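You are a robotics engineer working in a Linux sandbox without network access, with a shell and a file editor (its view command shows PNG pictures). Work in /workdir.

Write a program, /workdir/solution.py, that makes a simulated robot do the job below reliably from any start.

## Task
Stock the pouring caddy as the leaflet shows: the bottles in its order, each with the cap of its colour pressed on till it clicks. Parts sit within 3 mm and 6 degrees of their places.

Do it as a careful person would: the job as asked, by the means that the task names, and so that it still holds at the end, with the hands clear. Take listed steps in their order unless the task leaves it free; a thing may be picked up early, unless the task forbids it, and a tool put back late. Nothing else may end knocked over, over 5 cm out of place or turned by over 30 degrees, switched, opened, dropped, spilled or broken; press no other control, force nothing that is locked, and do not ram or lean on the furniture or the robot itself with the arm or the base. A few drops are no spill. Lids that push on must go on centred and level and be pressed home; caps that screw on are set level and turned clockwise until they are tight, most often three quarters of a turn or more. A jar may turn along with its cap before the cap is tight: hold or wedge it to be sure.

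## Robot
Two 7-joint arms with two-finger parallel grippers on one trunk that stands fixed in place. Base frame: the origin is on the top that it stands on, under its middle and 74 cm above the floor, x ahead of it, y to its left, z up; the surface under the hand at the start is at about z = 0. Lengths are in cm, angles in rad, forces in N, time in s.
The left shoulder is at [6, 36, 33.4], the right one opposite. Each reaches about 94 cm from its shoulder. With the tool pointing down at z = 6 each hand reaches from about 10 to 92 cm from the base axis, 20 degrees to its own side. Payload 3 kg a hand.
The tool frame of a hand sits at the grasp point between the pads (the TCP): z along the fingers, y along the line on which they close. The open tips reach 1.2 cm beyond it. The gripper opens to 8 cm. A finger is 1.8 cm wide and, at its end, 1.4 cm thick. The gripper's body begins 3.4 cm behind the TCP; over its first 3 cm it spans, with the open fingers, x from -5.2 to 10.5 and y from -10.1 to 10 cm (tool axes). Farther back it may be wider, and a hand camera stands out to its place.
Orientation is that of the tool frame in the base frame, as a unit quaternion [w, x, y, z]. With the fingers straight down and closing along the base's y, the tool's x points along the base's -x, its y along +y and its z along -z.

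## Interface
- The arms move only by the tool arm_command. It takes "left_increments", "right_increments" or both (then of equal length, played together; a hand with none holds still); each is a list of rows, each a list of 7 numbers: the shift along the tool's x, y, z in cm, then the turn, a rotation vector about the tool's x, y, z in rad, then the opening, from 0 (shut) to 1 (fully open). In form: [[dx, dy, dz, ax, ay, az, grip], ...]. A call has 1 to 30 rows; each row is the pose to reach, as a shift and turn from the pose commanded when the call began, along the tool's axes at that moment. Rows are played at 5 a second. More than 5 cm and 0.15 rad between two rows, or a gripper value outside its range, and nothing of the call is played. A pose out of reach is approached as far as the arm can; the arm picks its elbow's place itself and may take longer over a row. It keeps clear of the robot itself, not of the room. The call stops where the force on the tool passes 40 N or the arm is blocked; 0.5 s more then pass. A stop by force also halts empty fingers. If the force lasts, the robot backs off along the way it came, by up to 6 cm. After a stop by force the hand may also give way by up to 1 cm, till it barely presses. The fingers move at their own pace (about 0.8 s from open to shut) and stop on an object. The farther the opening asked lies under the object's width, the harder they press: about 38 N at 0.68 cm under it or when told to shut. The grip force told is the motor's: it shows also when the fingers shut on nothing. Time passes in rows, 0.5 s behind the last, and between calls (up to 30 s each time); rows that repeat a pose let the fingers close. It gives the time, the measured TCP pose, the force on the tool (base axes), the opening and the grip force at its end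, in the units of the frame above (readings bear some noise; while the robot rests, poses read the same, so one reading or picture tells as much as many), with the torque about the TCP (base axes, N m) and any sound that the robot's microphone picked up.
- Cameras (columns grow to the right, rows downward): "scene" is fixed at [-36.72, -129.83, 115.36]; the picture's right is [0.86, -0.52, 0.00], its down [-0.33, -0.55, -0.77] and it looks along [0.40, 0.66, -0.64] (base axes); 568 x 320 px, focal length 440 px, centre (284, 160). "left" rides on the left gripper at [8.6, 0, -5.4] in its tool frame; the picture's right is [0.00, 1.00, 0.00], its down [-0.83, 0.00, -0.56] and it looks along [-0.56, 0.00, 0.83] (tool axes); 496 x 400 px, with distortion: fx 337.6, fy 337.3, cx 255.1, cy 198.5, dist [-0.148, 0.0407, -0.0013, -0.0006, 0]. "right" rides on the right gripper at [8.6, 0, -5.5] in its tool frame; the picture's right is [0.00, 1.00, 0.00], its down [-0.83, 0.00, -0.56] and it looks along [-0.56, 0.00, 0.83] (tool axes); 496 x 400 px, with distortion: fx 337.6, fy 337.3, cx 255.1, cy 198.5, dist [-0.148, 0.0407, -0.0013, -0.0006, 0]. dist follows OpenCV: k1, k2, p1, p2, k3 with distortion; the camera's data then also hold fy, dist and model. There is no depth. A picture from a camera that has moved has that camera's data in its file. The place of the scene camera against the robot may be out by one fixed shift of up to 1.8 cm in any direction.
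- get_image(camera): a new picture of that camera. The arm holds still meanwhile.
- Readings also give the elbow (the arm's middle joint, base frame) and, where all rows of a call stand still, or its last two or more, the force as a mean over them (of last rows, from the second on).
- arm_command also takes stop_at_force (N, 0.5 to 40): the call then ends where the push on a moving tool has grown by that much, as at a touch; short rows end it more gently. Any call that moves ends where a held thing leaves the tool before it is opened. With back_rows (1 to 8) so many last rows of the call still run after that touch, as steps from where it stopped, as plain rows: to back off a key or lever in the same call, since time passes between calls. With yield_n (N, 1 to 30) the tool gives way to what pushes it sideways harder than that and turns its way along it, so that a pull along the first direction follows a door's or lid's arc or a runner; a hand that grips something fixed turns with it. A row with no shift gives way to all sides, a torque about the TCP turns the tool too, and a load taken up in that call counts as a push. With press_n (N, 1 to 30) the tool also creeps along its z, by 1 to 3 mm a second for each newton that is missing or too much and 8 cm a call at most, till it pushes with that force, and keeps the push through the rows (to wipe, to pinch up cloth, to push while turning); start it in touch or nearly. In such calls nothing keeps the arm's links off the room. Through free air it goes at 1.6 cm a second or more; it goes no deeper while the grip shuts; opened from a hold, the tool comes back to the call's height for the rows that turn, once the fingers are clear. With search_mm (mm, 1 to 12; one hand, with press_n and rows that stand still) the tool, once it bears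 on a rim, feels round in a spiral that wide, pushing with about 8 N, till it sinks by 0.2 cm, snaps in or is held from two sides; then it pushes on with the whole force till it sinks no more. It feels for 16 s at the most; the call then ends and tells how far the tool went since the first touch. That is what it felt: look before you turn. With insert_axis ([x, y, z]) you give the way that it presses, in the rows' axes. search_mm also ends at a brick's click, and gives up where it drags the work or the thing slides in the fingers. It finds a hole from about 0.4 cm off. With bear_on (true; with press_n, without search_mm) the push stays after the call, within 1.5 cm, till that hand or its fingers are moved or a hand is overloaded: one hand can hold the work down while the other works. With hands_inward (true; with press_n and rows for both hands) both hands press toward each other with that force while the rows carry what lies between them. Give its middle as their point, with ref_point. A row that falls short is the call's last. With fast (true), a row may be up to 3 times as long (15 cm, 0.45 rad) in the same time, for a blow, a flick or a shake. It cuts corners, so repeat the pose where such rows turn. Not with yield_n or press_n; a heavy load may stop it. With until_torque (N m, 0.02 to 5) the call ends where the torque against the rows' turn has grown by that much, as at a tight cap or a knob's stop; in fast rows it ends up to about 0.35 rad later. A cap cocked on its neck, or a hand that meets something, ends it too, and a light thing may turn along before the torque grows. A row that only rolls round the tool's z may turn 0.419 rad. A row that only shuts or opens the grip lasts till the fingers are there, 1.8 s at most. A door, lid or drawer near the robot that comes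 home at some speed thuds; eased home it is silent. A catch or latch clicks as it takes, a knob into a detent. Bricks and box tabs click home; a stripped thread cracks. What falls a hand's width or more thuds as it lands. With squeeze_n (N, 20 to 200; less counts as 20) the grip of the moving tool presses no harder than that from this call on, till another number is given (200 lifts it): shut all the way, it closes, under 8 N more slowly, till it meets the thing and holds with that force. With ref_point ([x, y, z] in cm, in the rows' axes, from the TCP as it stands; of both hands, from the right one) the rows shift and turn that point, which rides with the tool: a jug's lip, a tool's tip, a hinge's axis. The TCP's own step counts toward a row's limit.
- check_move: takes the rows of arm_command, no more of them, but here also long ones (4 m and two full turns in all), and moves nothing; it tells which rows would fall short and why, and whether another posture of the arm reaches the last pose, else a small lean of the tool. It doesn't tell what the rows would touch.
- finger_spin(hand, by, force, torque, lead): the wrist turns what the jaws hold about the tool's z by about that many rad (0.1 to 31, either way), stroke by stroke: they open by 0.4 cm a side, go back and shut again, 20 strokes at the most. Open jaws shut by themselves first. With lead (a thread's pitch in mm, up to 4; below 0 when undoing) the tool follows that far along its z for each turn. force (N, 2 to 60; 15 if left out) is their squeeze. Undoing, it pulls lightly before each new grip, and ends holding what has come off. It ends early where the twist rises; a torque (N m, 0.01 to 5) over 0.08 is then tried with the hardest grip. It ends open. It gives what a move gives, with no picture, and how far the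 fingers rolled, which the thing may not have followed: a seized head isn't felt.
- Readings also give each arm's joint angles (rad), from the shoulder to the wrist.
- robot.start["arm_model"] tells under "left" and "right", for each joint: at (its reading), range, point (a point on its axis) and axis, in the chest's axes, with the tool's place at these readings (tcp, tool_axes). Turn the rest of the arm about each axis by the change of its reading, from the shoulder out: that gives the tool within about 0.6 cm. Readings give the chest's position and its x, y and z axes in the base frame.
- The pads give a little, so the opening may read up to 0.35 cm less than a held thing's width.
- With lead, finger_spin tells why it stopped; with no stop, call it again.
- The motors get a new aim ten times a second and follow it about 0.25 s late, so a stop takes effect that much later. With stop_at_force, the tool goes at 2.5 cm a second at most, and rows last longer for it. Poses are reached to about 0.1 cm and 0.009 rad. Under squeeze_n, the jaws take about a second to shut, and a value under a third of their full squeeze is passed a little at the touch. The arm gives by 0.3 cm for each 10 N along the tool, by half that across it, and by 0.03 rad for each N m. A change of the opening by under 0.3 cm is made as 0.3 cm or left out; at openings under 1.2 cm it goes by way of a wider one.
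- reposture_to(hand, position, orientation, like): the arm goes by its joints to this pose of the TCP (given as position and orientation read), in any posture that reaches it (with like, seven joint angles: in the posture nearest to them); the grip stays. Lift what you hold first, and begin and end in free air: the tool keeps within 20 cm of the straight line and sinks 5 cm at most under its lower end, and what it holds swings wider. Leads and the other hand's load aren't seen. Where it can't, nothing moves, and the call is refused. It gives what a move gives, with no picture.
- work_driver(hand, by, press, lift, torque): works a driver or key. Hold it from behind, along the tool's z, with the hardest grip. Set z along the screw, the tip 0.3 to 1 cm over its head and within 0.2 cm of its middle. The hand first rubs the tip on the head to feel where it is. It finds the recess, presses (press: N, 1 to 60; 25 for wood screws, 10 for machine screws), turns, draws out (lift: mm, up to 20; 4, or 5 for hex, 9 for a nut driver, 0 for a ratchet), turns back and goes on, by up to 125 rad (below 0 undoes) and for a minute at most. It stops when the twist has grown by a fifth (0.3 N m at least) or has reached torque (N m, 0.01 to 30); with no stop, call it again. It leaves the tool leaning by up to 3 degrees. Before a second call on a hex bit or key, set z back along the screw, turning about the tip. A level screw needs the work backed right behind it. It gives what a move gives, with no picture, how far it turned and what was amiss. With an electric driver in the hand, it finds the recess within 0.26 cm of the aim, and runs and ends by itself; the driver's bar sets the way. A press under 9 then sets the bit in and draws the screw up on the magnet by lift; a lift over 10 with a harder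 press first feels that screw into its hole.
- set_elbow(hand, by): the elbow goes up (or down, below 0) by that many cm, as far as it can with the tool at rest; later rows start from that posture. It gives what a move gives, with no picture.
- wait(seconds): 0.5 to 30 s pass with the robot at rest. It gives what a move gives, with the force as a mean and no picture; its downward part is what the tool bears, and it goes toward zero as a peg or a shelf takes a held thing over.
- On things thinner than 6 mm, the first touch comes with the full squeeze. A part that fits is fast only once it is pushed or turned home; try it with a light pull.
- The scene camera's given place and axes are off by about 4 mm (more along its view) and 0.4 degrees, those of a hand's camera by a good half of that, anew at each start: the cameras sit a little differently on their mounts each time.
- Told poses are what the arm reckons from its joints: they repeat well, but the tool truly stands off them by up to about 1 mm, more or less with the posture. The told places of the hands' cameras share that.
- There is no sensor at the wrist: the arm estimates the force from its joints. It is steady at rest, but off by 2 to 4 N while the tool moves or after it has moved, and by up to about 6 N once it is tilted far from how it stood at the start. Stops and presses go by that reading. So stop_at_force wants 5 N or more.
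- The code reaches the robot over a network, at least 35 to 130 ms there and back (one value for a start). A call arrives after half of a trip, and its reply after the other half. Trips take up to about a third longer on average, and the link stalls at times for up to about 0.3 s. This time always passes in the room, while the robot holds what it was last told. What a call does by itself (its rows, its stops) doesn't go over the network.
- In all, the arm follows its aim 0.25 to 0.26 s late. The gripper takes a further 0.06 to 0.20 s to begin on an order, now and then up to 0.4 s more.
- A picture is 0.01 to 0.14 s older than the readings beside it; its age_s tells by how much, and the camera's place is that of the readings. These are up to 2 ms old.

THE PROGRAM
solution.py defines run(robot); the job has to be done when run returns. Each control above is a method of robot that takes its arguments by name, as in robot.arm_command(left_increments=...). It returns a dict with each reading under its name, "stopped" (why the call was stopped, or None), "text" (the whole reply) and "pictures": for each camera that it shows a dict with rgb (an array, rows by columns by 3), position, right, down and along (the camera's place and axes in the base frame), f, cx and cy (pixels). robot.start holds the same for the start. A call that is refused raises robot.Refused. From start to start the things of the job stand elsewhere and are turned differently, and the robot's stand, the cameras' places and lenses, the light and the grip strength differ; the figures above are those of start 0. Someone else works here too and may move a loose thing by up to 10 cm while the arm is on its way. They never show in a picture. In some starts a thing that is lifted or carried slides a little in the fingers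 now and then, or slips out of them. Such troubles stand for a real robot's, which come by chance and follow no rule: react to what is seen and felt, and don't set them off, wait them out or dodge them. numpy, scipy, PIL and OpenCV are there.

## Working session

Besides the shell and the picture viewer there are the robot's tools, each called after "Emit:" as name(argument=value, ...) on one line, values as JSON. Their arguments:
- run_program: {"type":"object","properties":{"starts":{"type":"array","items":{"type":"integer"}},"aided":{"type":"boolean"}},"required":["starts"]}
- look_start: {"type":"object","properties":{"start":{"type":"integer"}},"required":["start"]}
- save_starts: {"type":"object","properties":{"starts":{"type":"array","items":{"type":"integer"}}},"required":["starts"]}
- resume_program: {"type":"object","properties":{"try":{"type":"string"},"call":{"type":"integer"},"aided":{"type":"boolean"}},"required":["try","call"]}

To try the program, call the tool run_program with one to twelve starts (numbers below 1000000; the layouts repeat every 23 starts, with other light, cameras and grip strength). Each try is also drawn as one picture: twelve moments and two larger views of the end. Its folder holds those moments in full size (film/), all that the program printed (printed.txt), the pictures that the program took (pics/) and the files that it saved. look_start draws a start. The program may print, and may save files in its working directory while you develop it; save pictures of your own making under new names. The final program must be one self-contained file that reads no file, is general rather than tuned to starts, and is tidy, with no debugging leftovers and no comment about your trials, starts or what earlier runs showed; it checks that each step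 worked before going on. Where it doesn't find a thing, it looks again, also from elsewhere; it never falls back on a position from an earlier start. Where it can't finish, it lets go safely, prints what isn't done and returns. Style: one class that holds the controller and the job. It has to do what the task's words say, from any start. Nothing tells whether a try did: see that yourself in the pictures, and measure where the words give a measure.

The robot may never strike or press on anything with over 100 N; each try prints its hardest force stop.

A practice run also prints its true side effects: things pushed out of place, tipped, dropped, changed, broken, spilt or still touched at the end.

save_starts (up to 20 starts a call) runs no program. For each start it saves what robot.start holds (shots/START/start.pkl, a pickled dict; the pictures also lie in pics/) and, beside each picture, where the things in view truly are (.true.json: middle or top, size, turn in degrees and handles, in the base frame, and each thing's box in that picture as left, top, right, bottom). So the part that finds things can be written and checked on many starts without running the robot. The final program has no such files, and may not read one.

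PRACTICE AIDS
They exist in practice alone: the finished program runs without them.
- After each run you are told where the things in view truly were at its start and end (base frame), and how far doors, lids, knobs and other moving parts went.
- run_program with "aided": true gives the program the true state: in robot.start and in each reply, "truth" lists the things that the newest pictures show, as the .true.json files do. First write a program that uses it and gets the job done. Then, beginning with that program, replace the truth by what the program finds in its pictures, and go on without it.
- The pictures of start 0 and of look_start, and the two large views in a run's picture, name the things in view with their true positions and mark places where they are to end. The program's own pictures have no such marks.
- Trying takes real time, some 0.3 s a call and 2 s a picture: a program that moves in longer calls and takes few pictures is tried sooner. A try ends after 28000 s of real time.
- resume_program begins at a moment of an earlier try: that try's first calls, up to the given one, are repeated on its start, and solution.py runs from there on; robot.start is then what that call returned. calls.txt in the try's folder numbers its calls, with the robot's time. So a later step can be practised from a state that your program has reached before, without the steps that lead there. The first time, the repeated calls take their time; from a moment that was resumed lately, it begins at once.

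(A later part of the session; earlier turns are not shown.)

View /workdir/pics/sc0.png

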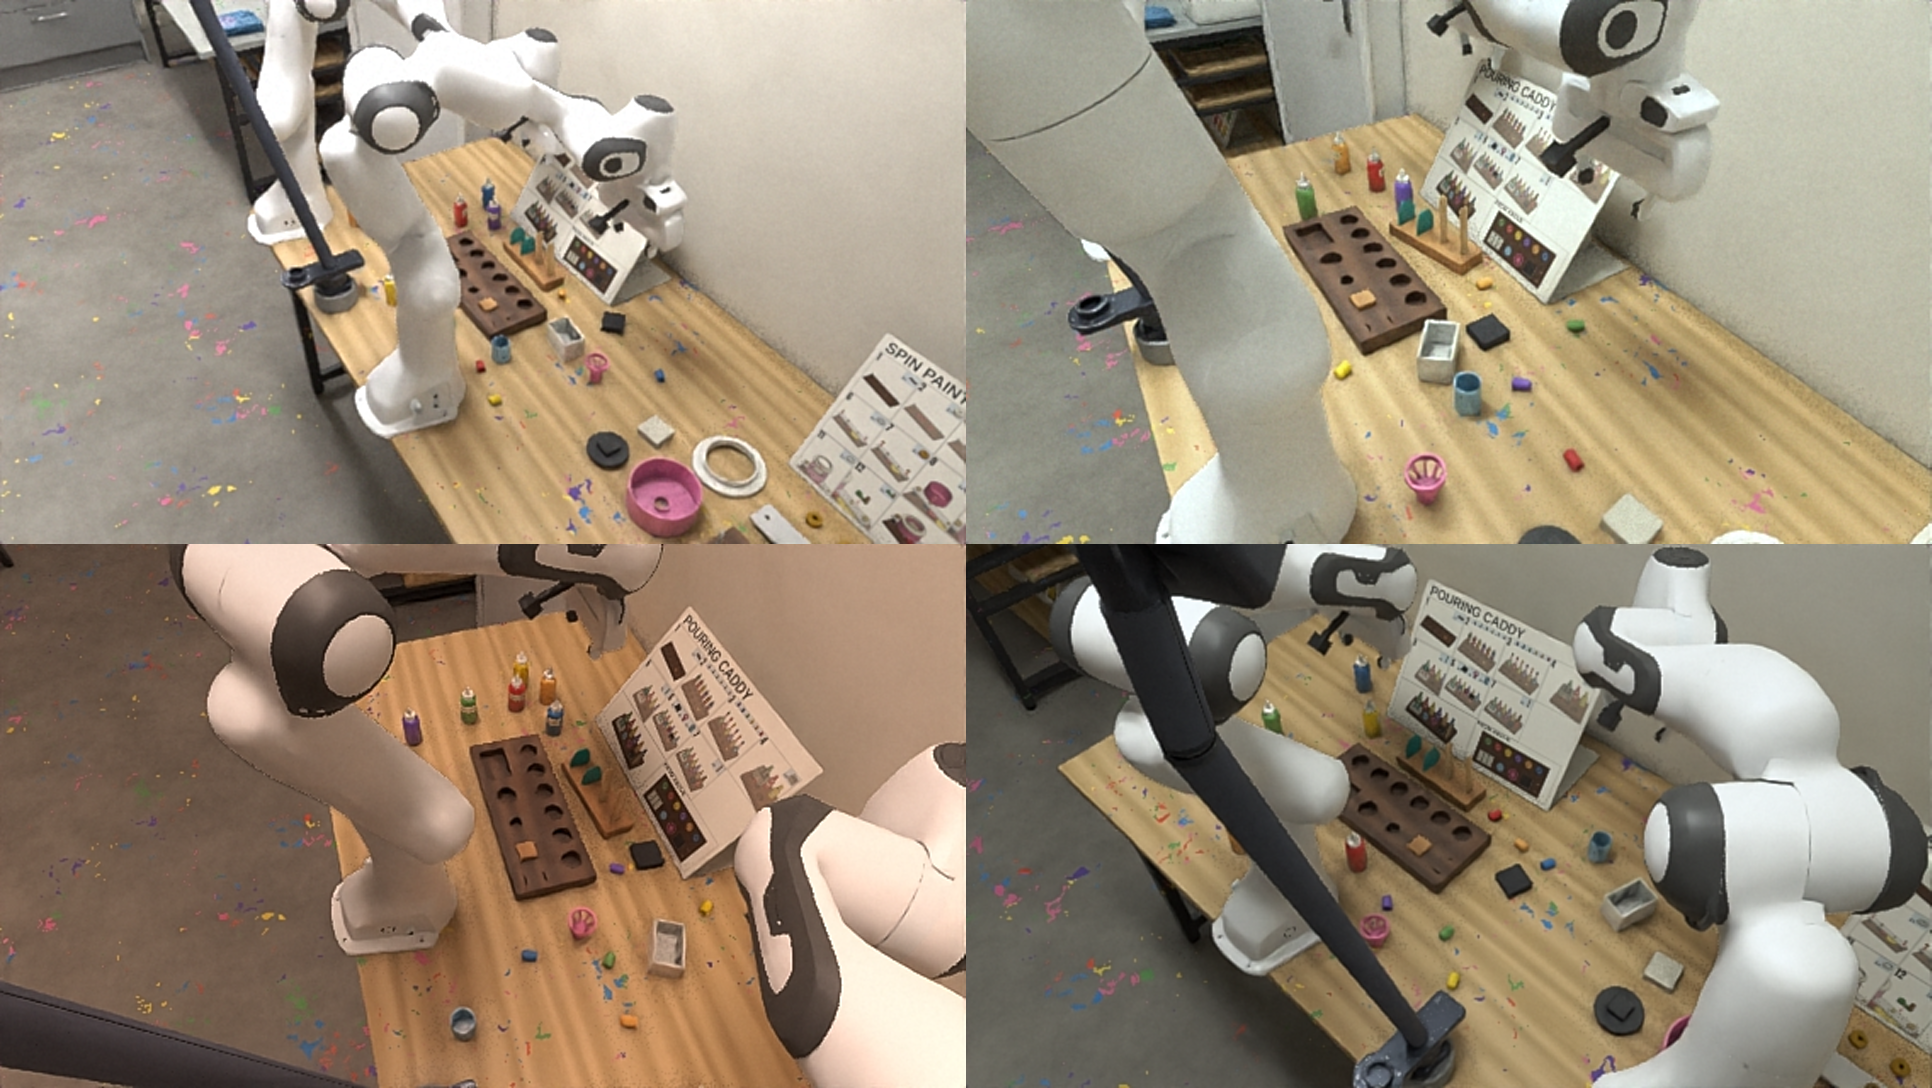

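View /workdir/pics/sc1.png

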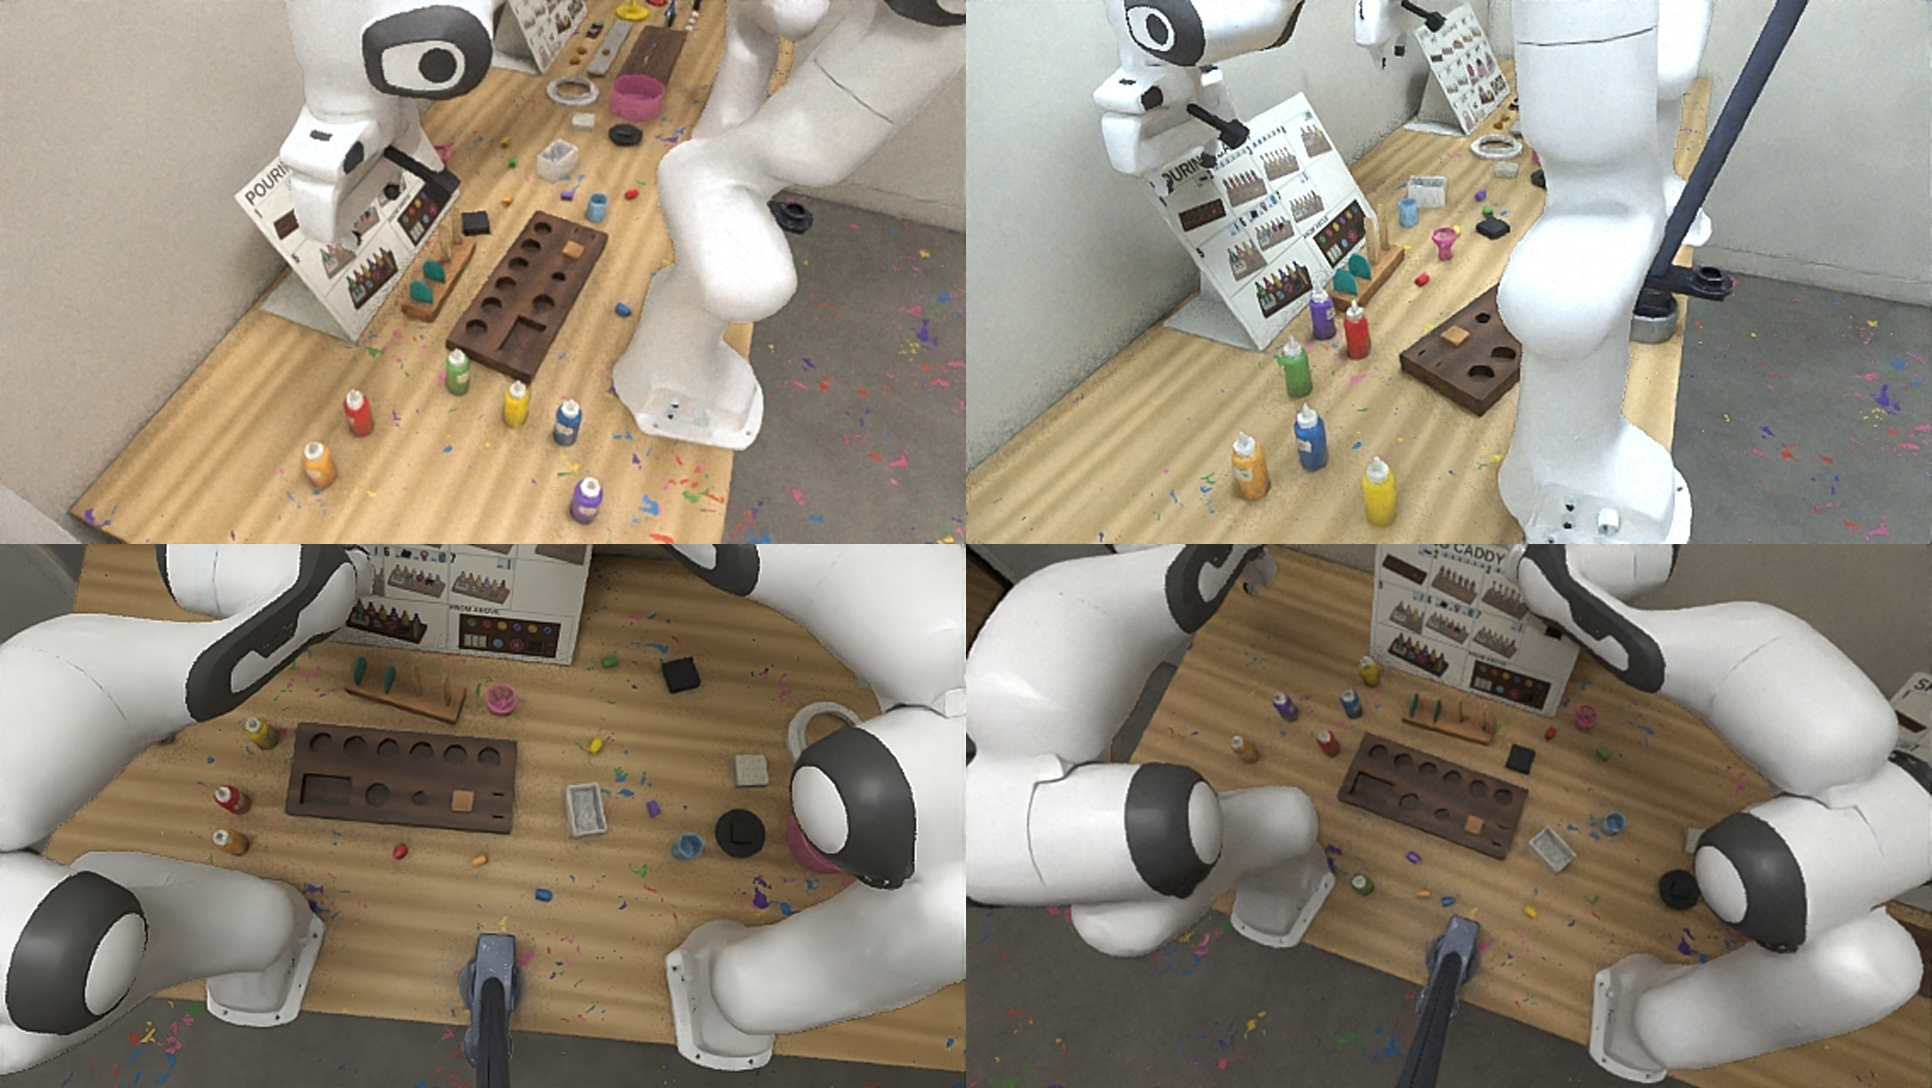

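View /workdir/pics/lefts.png

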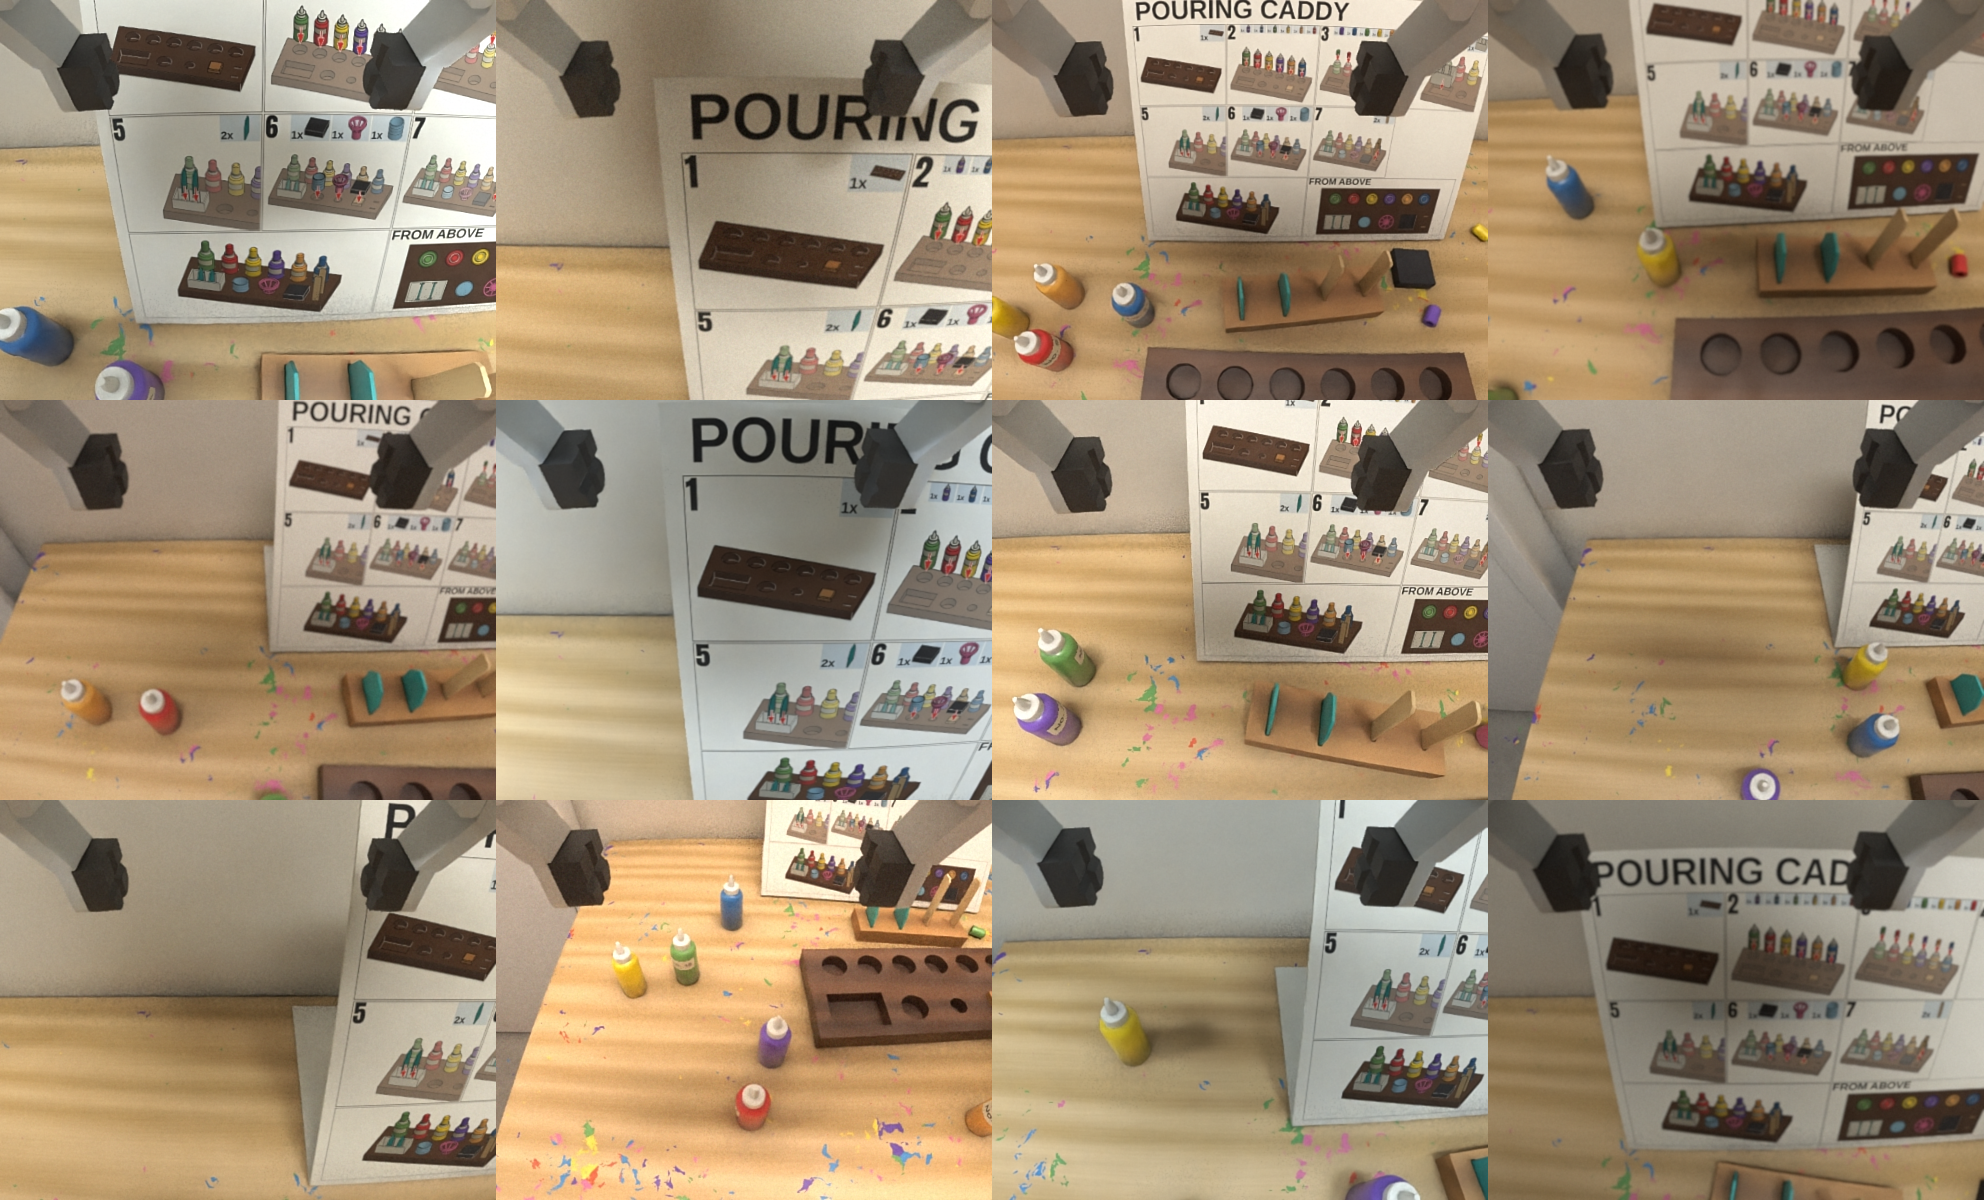

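```bash
cd /workdir; python3 - <<'E'
import cv2,numpy as np,json,pickle
ims=[cv2.imread(f'shots/{s}/pics/000_scene.png') for s in range(8,23)]
cv2.imwrite(f'pics/sc2.png',np.vstack([np.hstack(ims[i:i+3]) for i in range(0,15,3)]))
ims=[cv2.imread(f'shots/{s}/pics/000_left.png')[::-1,::-1] for s in list(range(12,23))+[0]]
cv2.imwrite('pics/lefts.png',np.vstack([np.hstack(ims[i:i+4]) for i in (0,4,8)]))
for s in range(23):
    d={}
    for c in ['scene','left','right']:
        j=json.load(open(f'shots/{s}/pics/000_{c}.true.json'))
        for t in j['things']:
            d[(t['name'],tuple(t['centre']))]=t
    st=pickle.load(open(f'shots/{s}/start.pkl','rb'))
    o=f"{s} L{np.round(st['left_position']).astype(int).tolist()} R{np.round(st['right_position']).astype(int).tolist()} "
    for k,t in sorted(d.items()):
        n=t['name']; c=t['centre']
        sh={'pouring caddy':'CAD','cup divider':'div','paint stirrer':'stir','split cup':'split','flower strainer':'strn','measuring cup':'meas','small black canvas':'canv'}.get(n, n[:2]+('B' if 'bottle' in n else 'c'))
        o+=f"{sh}({c[0]:.0f},{c[1]:.0f}"+(f",{t['yaw']:.0f}" if sh in('CAD','div') else '')+(f",t{t['tilt']}" if (t['tilt']>3 and sh[-1]!='c') or (sh[-1]=='c' and t['tilt']!=90) else '')+") "
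    print(o.replace(', ',','))
E
```

```text
0 L[53,-3,25] R[46,-47,30] blB(50,14) div(46,-11,-92) div(46,-6,-92) strn(36,-51) meas(23,-36) orB(16,26) orc(46,-27) stir(46,-21) stir(46,-16) CAD(31,-14,-90) puB(46,5) reB(40,11) rec(18,-36) canv(50,-41) split(36,-40) yeB(11,-8) 
1 L[66,15,29] R[50,-37,30] div(45,7,-76) div(46,2,-76) strn(20,-43) grB(31,23) meas(32,-34) orB(44,37) orc(48,-14) stir(47,-2) stir(49,-7) CAD(31,-0,-91) puB(48,14) reB(47,25) rec(38,-49) canv(42,-25) split(32,-26) yec(19,-20) 
2 L[41,56,36] R[48,4,33] blB(44,68) div(45,55,-85) div(45,50,-85) strn(32,22) grB(27,77) meas(8,12) orB(46,77) orc(33,6) stir(46,46) stir(46,41) CAD(31,48,-92) puB(14,74) reB(38,77) canv(49,32) split(44,14) yeB(42,84) 
3 L[38,50,29] R[53,4,32] blB(52,68) div(44,40,-90) div(44,44,-90) strn(10,20) grB(30,71) meas(50,3) orB(7,53) orc(42,14) stir(44,30) stir(44,35) CAD(31,37,-90) reB(18,34) rec(44,23) canv(35,10) split(44,-8) yeB(44,57) 
4 L[43,52,35] R[60,7,26] blB(17,50) div(47,32,-89) div(47,37,-89) strn(61,0) grB(35,49) meas(26,2) orB(46,70) stir(47,27) stir(47,22) CAD(30,26,-95) puB(11,60) reB(45,61) rec(21,-7) canv(47,14) split(38,-10) yeB(24,51) 
5 L[63,25,28] R[54,-23,33] blB(35,43) div(48,7,-90) div(48,12,-90) strn(38,-8) grB(44,33) meas(50,-18) orB(40,49) stir(48,-3) stir(48,2) CAD(19,10,71) puB(47,20) reB(40,22) rec(38,2) canv(32,-20) split(49,-28) yeB(24,47) 
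6 L[47,29,29] R[64,-13,31] blB(35,57) div(47,21,-102) div(48,26,-102) strn(45,2) grB(53,46) meas(24,-29) orB(18,42) stir(44,11) stir(46,16) CAD(31,17,-90) puB(46,47) reB(25,43) rec(19,16) canv(53,-27) split(28,-12) yeB(36,40) 
7 L[42,52,36] R[57,2,32] blB(41,37) div(46,24,-87) div(46,19,-87) strn(54,-10) grB(7,21) meas(35,-22) orB(25,53) orc(10,9) stir(46,14) CAD(29,14,-92) puB(36,49) reB(32,38) rec(50,-4) canv(43,-0) split(26,-11) yeB(50,36) 
8 L[60,34,27] R[50,-20,26] blB(19,35) div(48,14,-86) div(48,8,-86) strn(28,-24) grB(42,37) meas(40,-0) orB(49,41) orc(40,-16) stir(48,4) stir(49,-1) CAD(22,8,-113) puB(41,21) reB(30,46) rec(44,-10) yeB(42,30) yec(40,-28) 
9 L[7,78,35] R[55,8,35] blB(41,78) div(40,50,-93) div(40,56,-93) strn(38,9) grB(30,85) grc(40,34) orB(7,48) stir(40,41) stir(40,46) CAD(26,50,-88) puB(17,73) reB(9,76) canv(35,17) yeB(28,93) 
10 L[51,44,27] R[62,-3,33] blB(28,59) div(44,23,-85) div(44,18,-85) strn(43,1) grB(37,41) meas(10,4) orB(41,48) stir(44,13) stir(45,8) CAD(29,12,-91) puB(43,33) reB(26,35) rec(14,-16) canv(47,-13) split(40,-27) yeB(58,54) 
11 L[56,7,34] R[47,-30,28] blB(17,12) div(48,2,-100) div(49,6,-100) strn(35,-31) grB(32,41) meas(24,-36) orB(20,26) stir(46,-8) stir(47,-3) CAD(31,-6,-94) puB(31,26) reB(36,32) rec(15,-4) canv(46,-22) split(54,-32) yeB(42,33) 
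12 L[55,41,33] R[54,-6,34] blB(43,37) div(45,18,-91) div(45,23,-91) strn(40,-30) grB(30,59) meas(24,-16) orB(48,49) orc(29,-26) stir(45,8) stir(45,13) CAD(31,17,-90) puB(21,40) reB(33,50) rec(61,-15) split(38,-16) yeB(15,51) 
13 L[56,37,25] R[62,-19,33] blB(39,40) div(46,26,-88) div(46,21,-88) strn(33,-10) grB(16,5) meas(49,-6) orB(47,40) orc(38,-16) stir(46,16) stir(46,11) CAD(30,18,-87) puB(26,42) reB(43,52) rec(4,-9) canv(46,-18) split(47,2) 
14 L[65,-1,29] R[43,-47,33] blB(38,31) div(48,2,-101) strn(53,-43) grB(9,-1) grc(39,-48) meas(47,-51) orB(23,24) orc(18,-14) stir(45,-13) CAD(31,-18,-86) puB(56,20) reB(18,10) canv(29,-54) split(32,-43) yeB(46,30) yec(51,-21) 
15 L[55,-4,36] R[44,-50,30] blB(16,5) div(45,-1,-89) div(45,-6,-89) strn(24,-43) grB(16,-9) meas(13,-22) orB(59,12) stir(45,-11) stir(45,-16) CAD(31,-10,-90) puB(19,17) reB(24,23) rec(47,-47) canv(44,-35) split(17,-54) yeB(54,19) 
16 L[61,11,28] R[52,-36,29] div(44,1,-92) div(45,6,-92) grB(11,1) meas(17,-25) orB(44,16) orc(33,-33) stir(44,-9) stir(44,-4) CAD(32,-2,-89) puB(37,34) reB(18,14) rec(25,-33) canv(43,-45) split(41,-31) yeB(22,34) yec(25,-26) 
17 L[40,51,29] R[48,2,35] blB(44,45) div(44,34,-86) div(45,29,-86) strn(59,-4) grB(50,40) meas(6,13) orB(29,52) stir(45,24) stir(46,19) CAD(31,27,-90) puB(39,55) reB(18,30) rec(13,5) canv(34,-11) split(36,1) yeB(17,22) 
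18 L[61,29,25] R[52,-16,34] blB(13,22) strn(45,-11) grB(52,40) meas(12,-18) orB(36,33) orc(15,11) stir(45,8) stir(46,3) CAD(30,6,-90) puB(46,33) reB(16,5) rec(38,-27) canv(50,-22) split(43,-34) yeB(29,44) yec(37,-21) 
19 L[51,41,27] R[51,-7,35] blB(41,39) div(43,29,-87) div(43,24,-87) strn(37,-12) grB(37,50) meas(23,-8) orB(50,35) stir(44,19) stir(44,14) CAD(31,17,-89) puB(18,20) reB(26,54) rec(9,-4) canv(16,-25) split(58,-12) yeB(50,56) 
20 L[49,16,33] R[57,-32,35] blB(30,40) div(44,10,-90) div(44,14,-90) strn(46,-24) grB(35,33) meas(56,-22) orB(52,41) stir(44,-0) stir(44,5) CAD(31,7,-90) reB(27,33) rec(31,-16) canv(58,-30) split(35,-24) yeB(44,48) yec(46,-7) 
21 L[44,51,26] R[63,2,29] blB(15,55) div(45,45,-89) div(45,40,-89) strn(56,14) grB(39,68) orB(44,59) orc(46,-0) stir(45,35) stir(45,30) CAD(31,42,-90) puB(23,70) reB(16,45) rec(42,20) canv(18,6) split(36,18) yeB(56,70) 
22 L[7,78,33] R[48,2,35] blB(11,69) div(45,56,-77) div(46,51,-77) strn(44,7) grB(28,77) meas(18,26) orB(42,71) orc(38,20) stir(47,46) stir(48,41) CAD(31,47,-90) puB(41,81) reB(20,48) canv(47,30) split(31,13) yeB(10,81) 
```

View /workdir/pics/sc2.png

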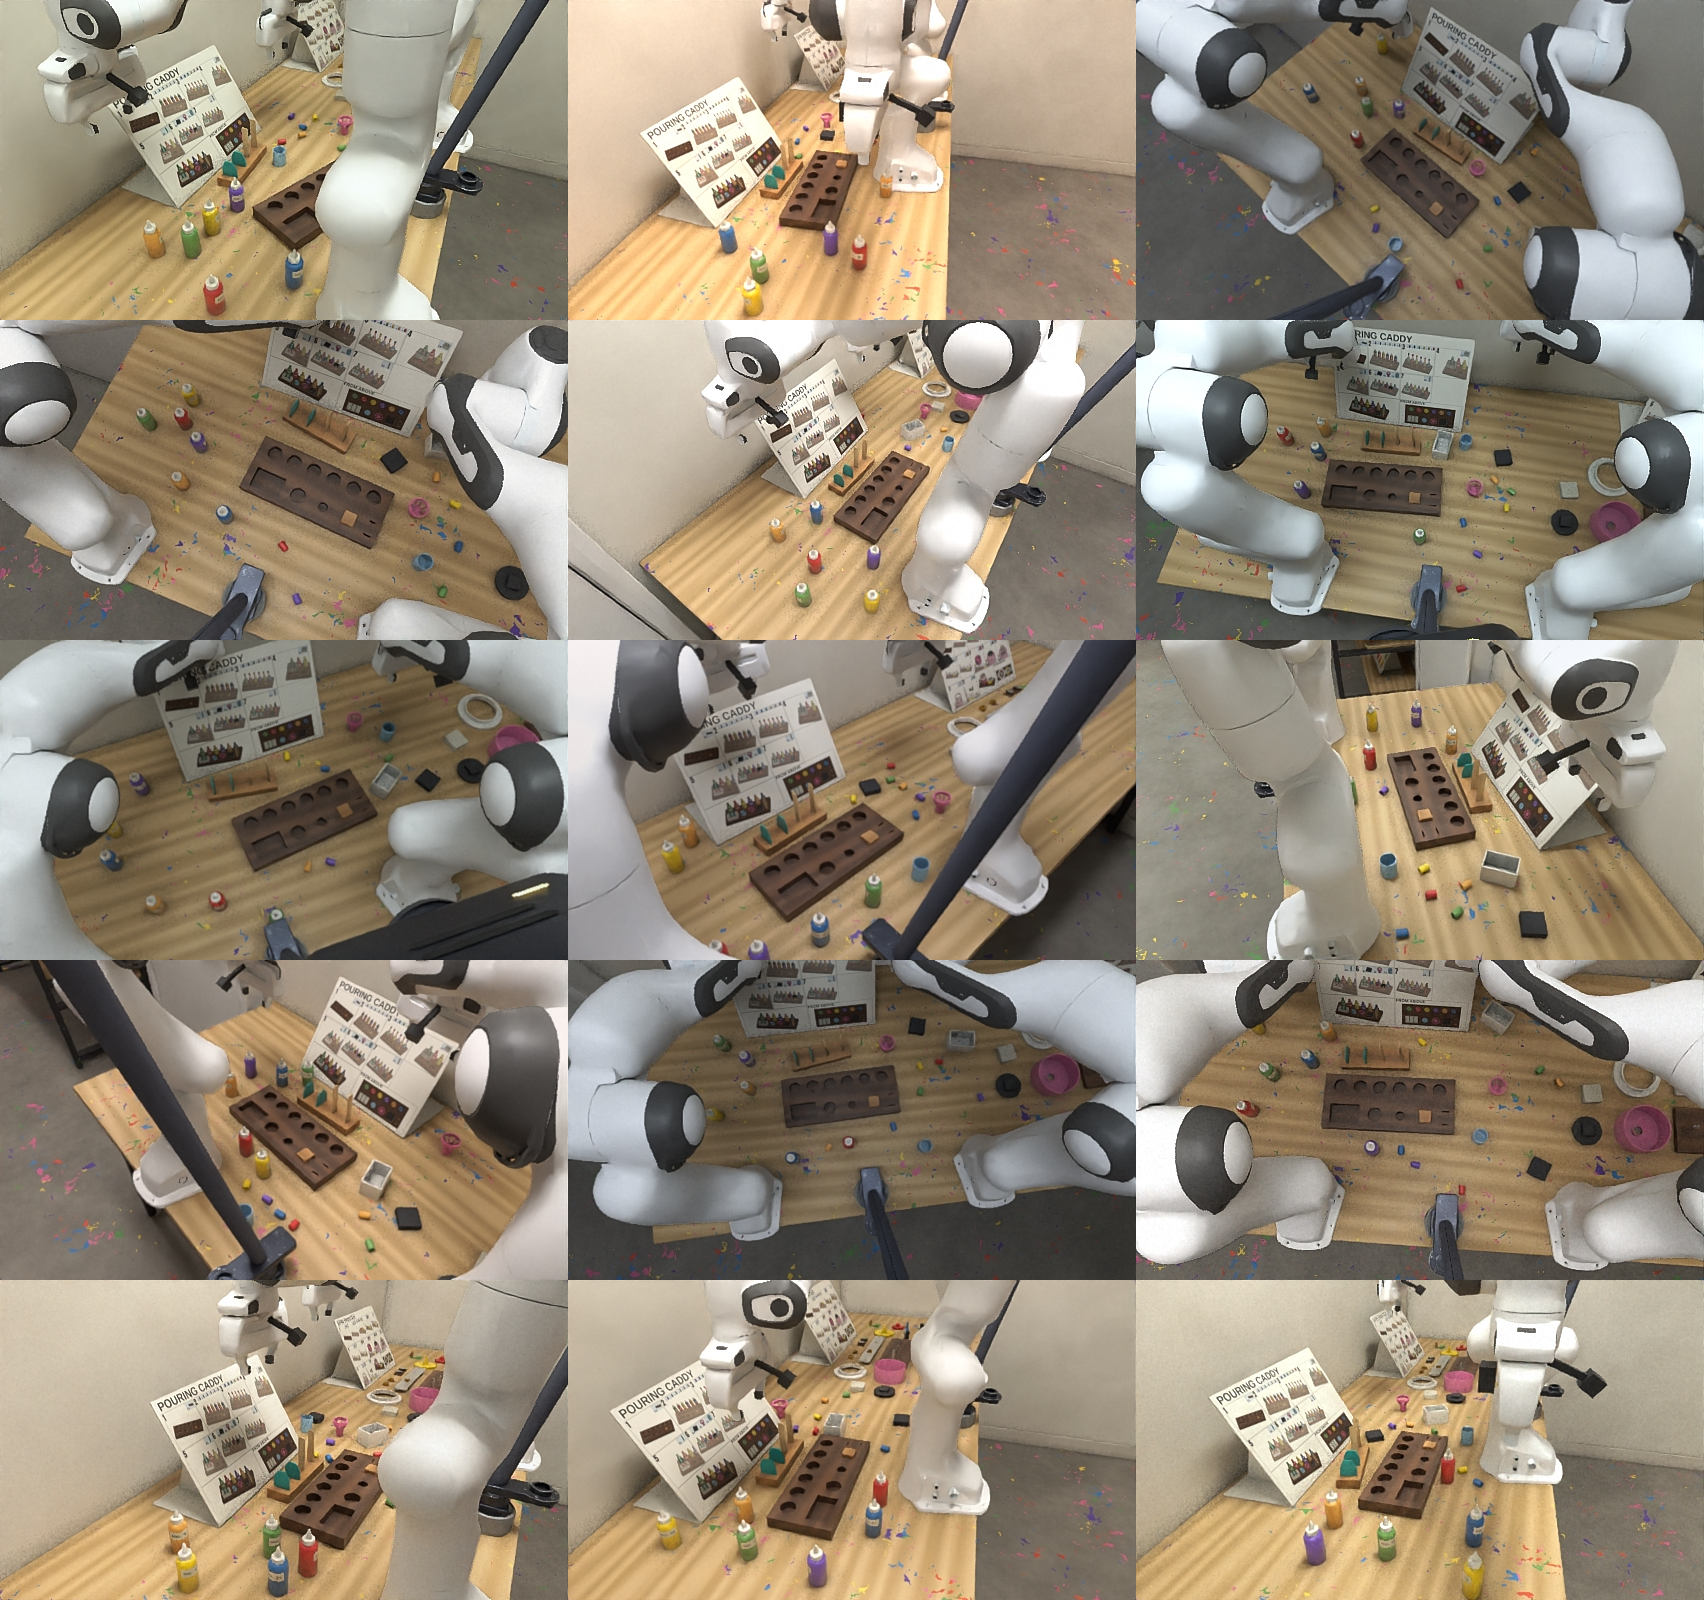

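View /workdir/pics/lefts.png

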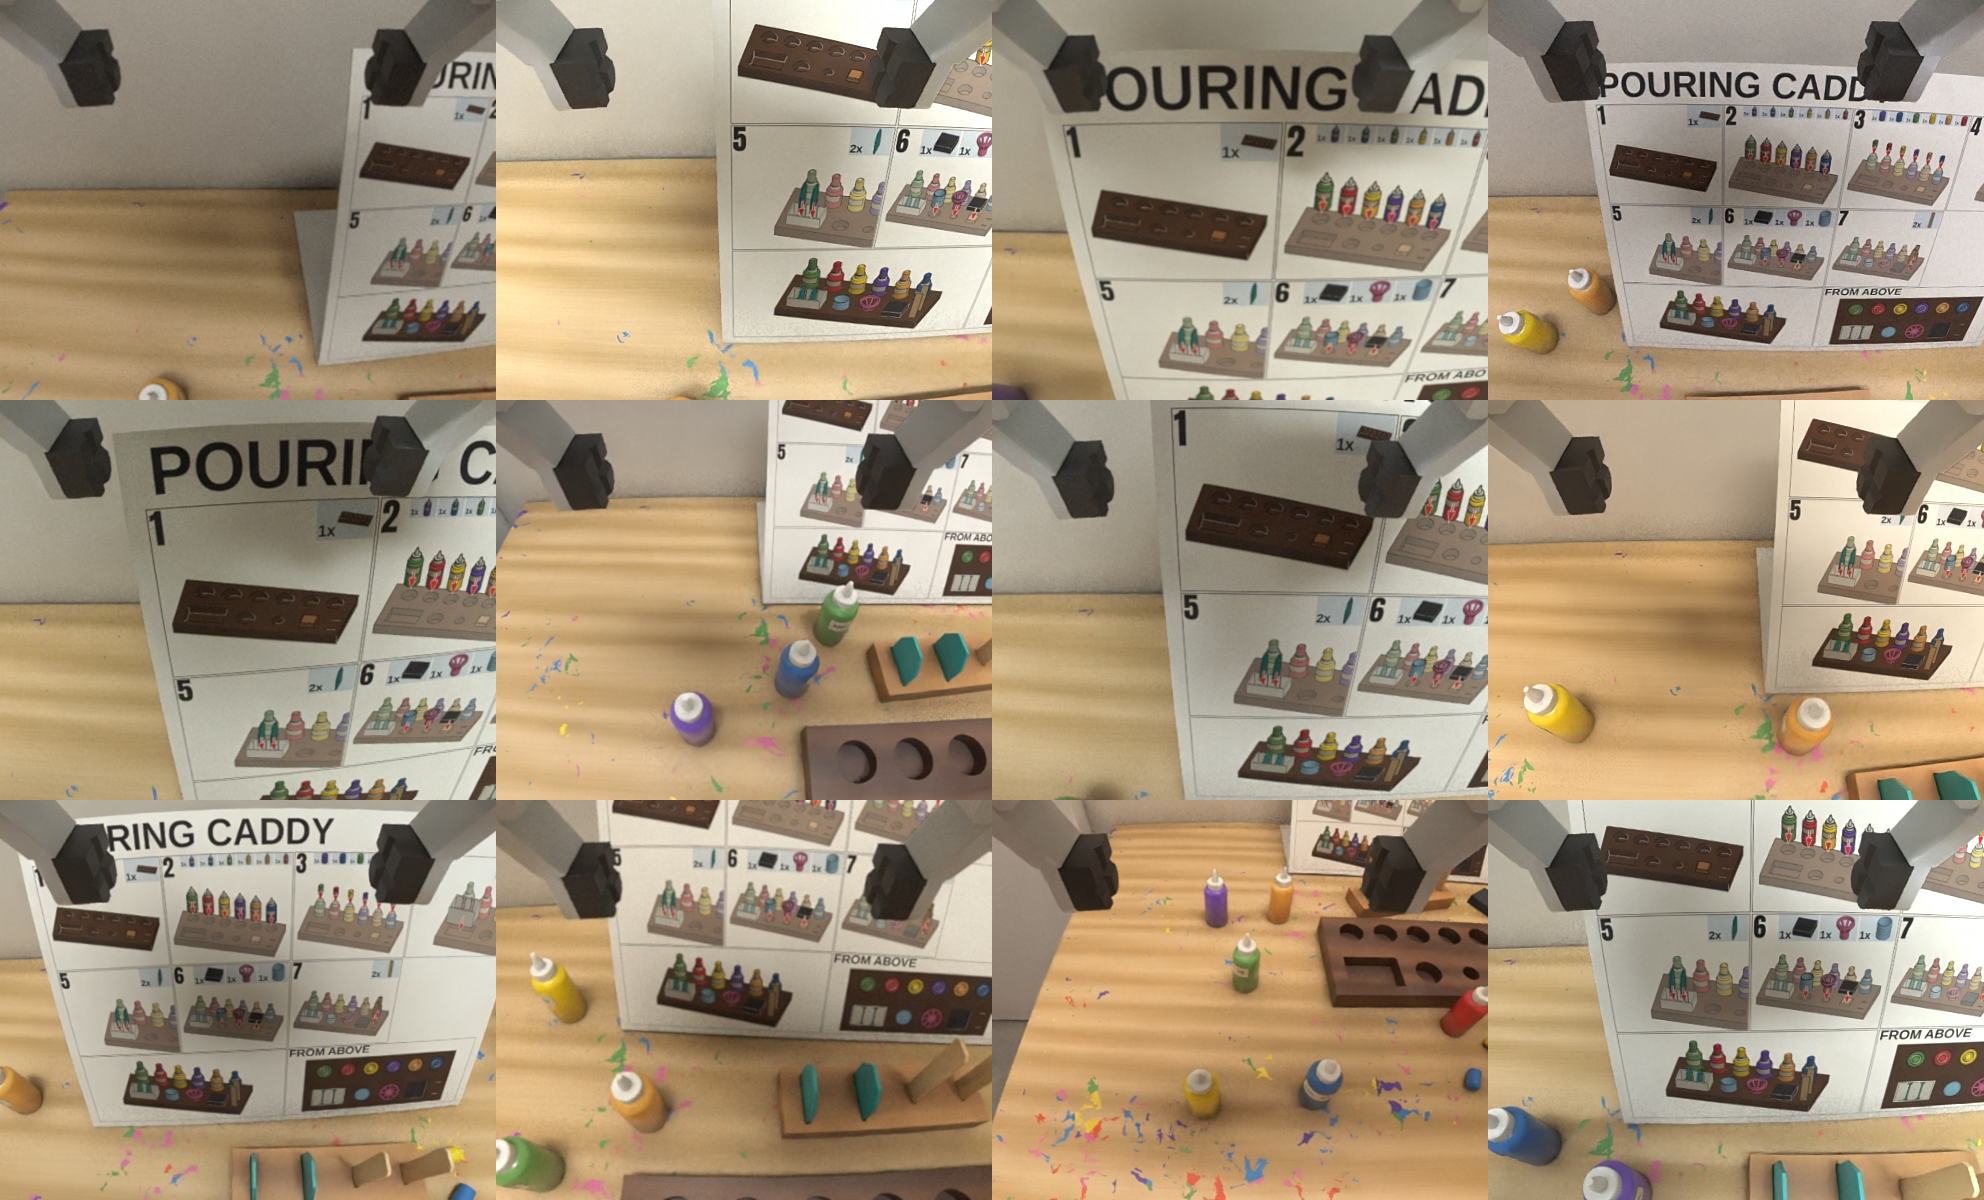

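```bash
mkdir -p /workdir/dev; cd /workdir; cat > dev/base.py <<'E'
import numpy as np, pickle, json
from scipy.spatial.transform import Rotation as Rot, Slerp

def quat_R(q): return Rot.from_quat([q[1],q[2],q[3],q[0]]).as_matrix()
def R_quat(R):
    q=Rot.from_matrix(R).as_quat(); return [float(q[3]),float(q[0]),float(q[1]),float(q[2])]
def tool_R(yaw,tilt=0.0):
    "yaw: heading the camera looks toward; tilt>0 leans tool z back toward the camera's side (34deg: camera straight down)"
    R0=np.array([[-1,0,0],[0,1,0],[0,0,-1.]])
    return Rot.from_euler('z',yaw).as_matrix()@R0@Rot.from_euler('y',tilt).as_matrix()
class B:
    def __init__(s,robot):
        s.r=robot; s.st=dict(robot.start); s.grip={'left':1.0,'right':1.0}; s.log=[]
    def upd(s,r):
        s.st.update(r); return r
    def pose(s,h): return np.array(s.st[h+'_position'],float),quat_R(s.st[h+'_orientation'])
    def rows(s,h,p,R,step=4.5,turn=0.14,grip=None):
        p0,R0=s.pose(h)
        d=R0.T@(np.array(p,float)-p0); w=Rot.from_matrix(R0.T@R).as_rotvec()
        n=max(1,int(np.ceil(max(np.linalg.norm(d)/step,np.linalg.norm(w)/turn))))
        g=s.grip[h] if grip is None else grip
        return [[*map(float,d*i/n),*map(float,w*i/n),g] for i in range(1,n+1)]
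    def move(s,h,p,R=None,step=4.5,turn=0.14,**kw):
        if R is None: R=s.pose(h)[1]
        for _ in range(5):
            rows=s.rows(h,p,R,step,turn)
            r=s.upd(s.r.arm_command(**{h+'_increments':rows[:30]},**kw))
            if len(rows)<=30 or r['stopped']: break
        p1,R1=s.pose(h)
        print('move',h,np.round(p,2),'err',np.round(p1-p,2),round(np.linalg.norm(Rot.from_matrix(R1.T@R).as_rotvec()),4),r['stopped'],'q',s.st[h+'_joint angles'],'F',s.st[h+'_wrist_force'])
        return r
    def setgrip(s,h,g,**kw):
        s.grip[h]=g
        r=s.upd(s.r.arm_command(**{h+'_increments':[[0,0,0,0,0,0,g]]},**kw))
        print('grip',h,g,r[h+'_finger_gap'],r[h+'_finger_force']); return r
    def pic(s,c,tag=''):
        r=s.upd(s.r.get_image(camera=c))
        p=dict(r['pictures'][c]); p['tag']=tag; p['cam']=c
        p['read']={k:v for k,v in r.items() if k not in('pictures',)}
        s.log.append(p); return p
    def save(s): pickle.dump(s.log,open('log.pkl','wb'))
    def cam_to(s,h,c,yaw,tilt):
        R=tool_R(yaw,tilt); return s.move(h,np.array(c)-R@np.array([8.6,0,-5.4]),R)
E
cat dev/base.py > solution.py; cat >> solution.py <<'E'
def run(robot):
    b=B(robot); d=np.radians
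    print(robot.start.keys())
    r=b.move('right',[40,-50,35],tool_R(0)); print(r['text']); print(r.keys())
    b.move('left',[45,0,36],tool_R(0))
    b.cam_to('left',[40,-7,32],0,d(-15)); b.pic('left','leaf')
    b.cam_to('left',[46,-2,28],0,d(-20)); b.pic('left','leaf')
    b.cam_to('left',[44,-20,30],0,d(-20)); b.pic('left','leaf')
    b.cam_to('left',[43,-5,20],0,d(-20)); b.pic('left','leaf')
    b.cam_to('left',[31,-13.7,38],0,d(34)); b.pic('left','caddy')
    b.cam_to('left',[29,-5,22],0,d(30)); b.pic('left','caddy')
    b.cam_to('left',[29,-22,22],0,d(30)); b.pic('left','caddy')
    b.cam_to('left',[22,-22,17],0,d(0)); b.pic('left','caddy')
    b.cam_to('left',[20,-5,17],0,d(0)); p=b.pic('left','caddy')
    print(p['read']['text'])
    b.move('left',[35,20,36],tool_R(0))
    b.cam_to('right',[36.5,-40.5,17],0,d(30)); b.pic('right','split')
    b.cam_to('right',[28,-45,14],0,d(0)); b.pic('right','split')
    b.cam_to('right',[40,-30,22],0,d(20)); b.pic('right','cap')
    b.cam_to('right',[30,-40,42],0,d(34)); b.pic('right','survey')
    b.pic('scene')
    b.save()
E
```

```text
(no output)
```

Emit:
run_program(starts=[0], aided=true)

```text
start 0: the program ran to its end; ended at 30 s after 30 calls; force stops 0; side effects: none; picture: runs/003_start0/film.png
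truly, at the start (base frame, cm): pouring caddy middle [30.7, -13.7, 2.1], turned -90.0 degrees; red paint bottle middle [39.9, 11.0, 4.9], turned 43.0 degrees; orange paint bottle middle [15.9, 25.6, 4.9], turned 33.0 degrees; yellow paint bottle middle [11.2, -7.7, 4.9], turned 166.0 degrees; blue paint bottle middle [50.0, 13.9, 4.9], turned -147.0 degrees; purple paint bottle middle [46.5, 5.3, 4.9], turned -58.0 degrees; split cup middle [36.5, -40.5, 2.5], turned -97.0 degrees; cup divider middle [46.3, -6.3, 3.8], turned -92.0 degrees; paint stirrer middle [46.0, -16.1, 6.3], turned -2.0 degrees; cup divider middle [46.2, -11.3, 3.8], turned -92.0 degrees; paint stirrer middle [45.9, -21.1, 6.3], turned -2.0 degrees; measuring cup middle [22.9, -36.1, 2.4], turned 179.0 degrees; flower strainer middle [36.5, -51.3, 2.7], turned 116.0 degrees; small black canvas middle [49.7, -40.7, 0.9], turned 44.0 degrees; red spout cap middle [17.6, -36.5, 0.9], turned -107.0 degrees; orange spout cap middle [45.7, -26.6, 0.9], turned -130.0 degrees
truly, at the end (base frame, cm): pouring caddy middle [30.7, -13.7, 2.1], turned -90.0 degrees; red paint bottle middle [39.9, 11.0, 4.9], turned 43.0 degrees; yellow paint bottle middle [11.2, -7.7, 4.9], turned 166.0 degrees; blue paint bottle middle [50.0, 13.9, 4.9], turned -147.0 degrees; purple paint bottle middle [46.5, 5.3, 4.9], turned -58.0 degrees; split cup middle [36.5, -40.5, 2.5], turned -97.0 degrees; cup divider middle [46.3, -6.3, 3.8], turned -92.0 degrees; paint stirrer middle [46.0, -16.1, 6.3], turned -2.0 degrees; cup divider middle [46.2, -11.3, 3.8], turned -92.0 degrees; paint stirrer middle [45.9, -21.1, 6.3], turned -2.0 degrees; measuring cup middle [22.9, -36.1, 2.4], turned 179.0 degrees; flower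 strainer middle [36.5, -51.3, 2.7], turned 116.0 degrees; small black canvas middle [49.7, -40.7, 0.9], turned 44.0 degrees; red spout cap middle [17.6, -36.5, 0.9], turned -107.0 degrees; orange spout cap middle [45.7, -26.6, 0.9], turned -130.0 degrees; yellow spout cap middle [15.4, -46.0, 0.9], turned 176.0 degrees
ext', 'clock', 'left_position', 'left_orientation', 'left_wrist_force', 'left_torque', 'left_finger_gap', 'left_finger_force', 'left_joint angles', 'left_elbow', 'right_position', 'right_orientation', 'right_wrist_force', 'right_torque', 'right_finger_gap', 'right_finger_force', 'right_joint angles', 'right_elbow', "right joints allow a turn about the tool's z of", 'chest position', 'chest axes', 'truth', 'pictures'])
move left [45  0 36] err [-0.02  0.   -0.01] 0.0049 None q [0.634, -0.073, 0.108, 2.084, 0.009, 1.127, 0.74] F [0.4, -2.3, 0.1]
move left [49.7  -7.   29.01] err [-0.05  0.04 -0.04] 0.0111 None q [0.679, 0.157, 0.141, 2.032, -0.295, 0.803, 0.998] F [0.1, -1.3, -0.2]
move left [55.93 -2.   25.87] err [0.03 0.03 0.07] 0.0068 None q [0.611, 0.208, 0.068, 2.08, -0.405, 0.611, 0.981] F [-0.1, -1.1, 0.3]
move left [ 53.93 -20.    27.87] err [ 0.08 -0.09 -0.02] 0.0045 None q [0.812, 0.536, 0.127, 1.515, -0.433, 0.923, 1.154] F [0.6, -1.2, 0.6]
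move left [52.93 -5.   17.87] err [ 0.01  0.11 -0.01] 0.0052 None q [0.689, 0.34, 0.042, 2.112, -0.545, 0.482, 1.189] F [-0.4, -0.1, -0.1]
move left [ 35.11 -13.7   28.71] err [-0.05 -0.14  0.1 ] 0.0054 None q [0.56, 0.368, 0.382, 1.721, 0.335, 1.452, 0.838] F [-0.5, 0.4, 1.7]
move left [33.75 -5.   13.02] err [-0.11  0.03 -0.07] 0.0098 None q [0.522, 0.367, 0.342, 2.157, 0.323, 1.021, 0.648] F [-0.6, -0.6, 1.8]
move left [ 33.75 -22.    13.02] err [0.14 0.02 0.12] 0.0045 None q [0.719, 0.723, 0.356, 1.59, 0.232, 1.15, 0.899] F [-0.6, -0.4, -0.3]
move left [ 30.6 -22.   11.6] err [ 0.06  0.04 -0.07] 0.0028 None q [1.012, 0.543, 0.166, 1.908, -0.136, 0.703, 1.258] F [0.7, -2.0, 1.8]
move left [28.6 -5.  11.6] err [-0.08 -0.04  0.02] 0.002 None q [0.88, 0.178, 0.18, 2.508, -0.073, 0.459, 1.122] F [-0.1, -1.5, -0.8]
taken
move left [35 20 36] err [ 0.09  0.02 -0.12] 0.0092 None q [0.637, -0.717, -0.12, 2.651, -0.077, 1.204, 0.571] F [0.3, -1.1, 0.9]
move right [ 41.25 -40.5    8.02] err [ 0.05  0.04 -0.01] 0.0026 None q [-0.202, 0.234, 0.093, 2.498, -0.091, 0.932, -0.031] F [-1.0, 0.6, -2.6]
move right [ 36.6 -45.    8.6] err [ 0.02 -0.14  0.02] 0.0082 None q [-0.291, -0.03, 0.005, 2.971, 0.026, 0.197, -0.316] F [0.0, -1.0, -2.5]
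move right [ 46.23 -30.    13.98] err [ 0.09 -0.08 -0.08] 0.0057 None q [-0.089, 0.112, 0.218, 2.452, 0.024, 0.93, 0.115] F [-0.8, 0.4, -0.9]
move right [ 34.11 -40.    32.71] err [ 0.03  0.21 -0.01] 0.0041 None q [-0.222, -0.419, 0.115, 2.478, -0.023, 1.665, -0.122] F [-0.6, 0.3, -2.2]
```

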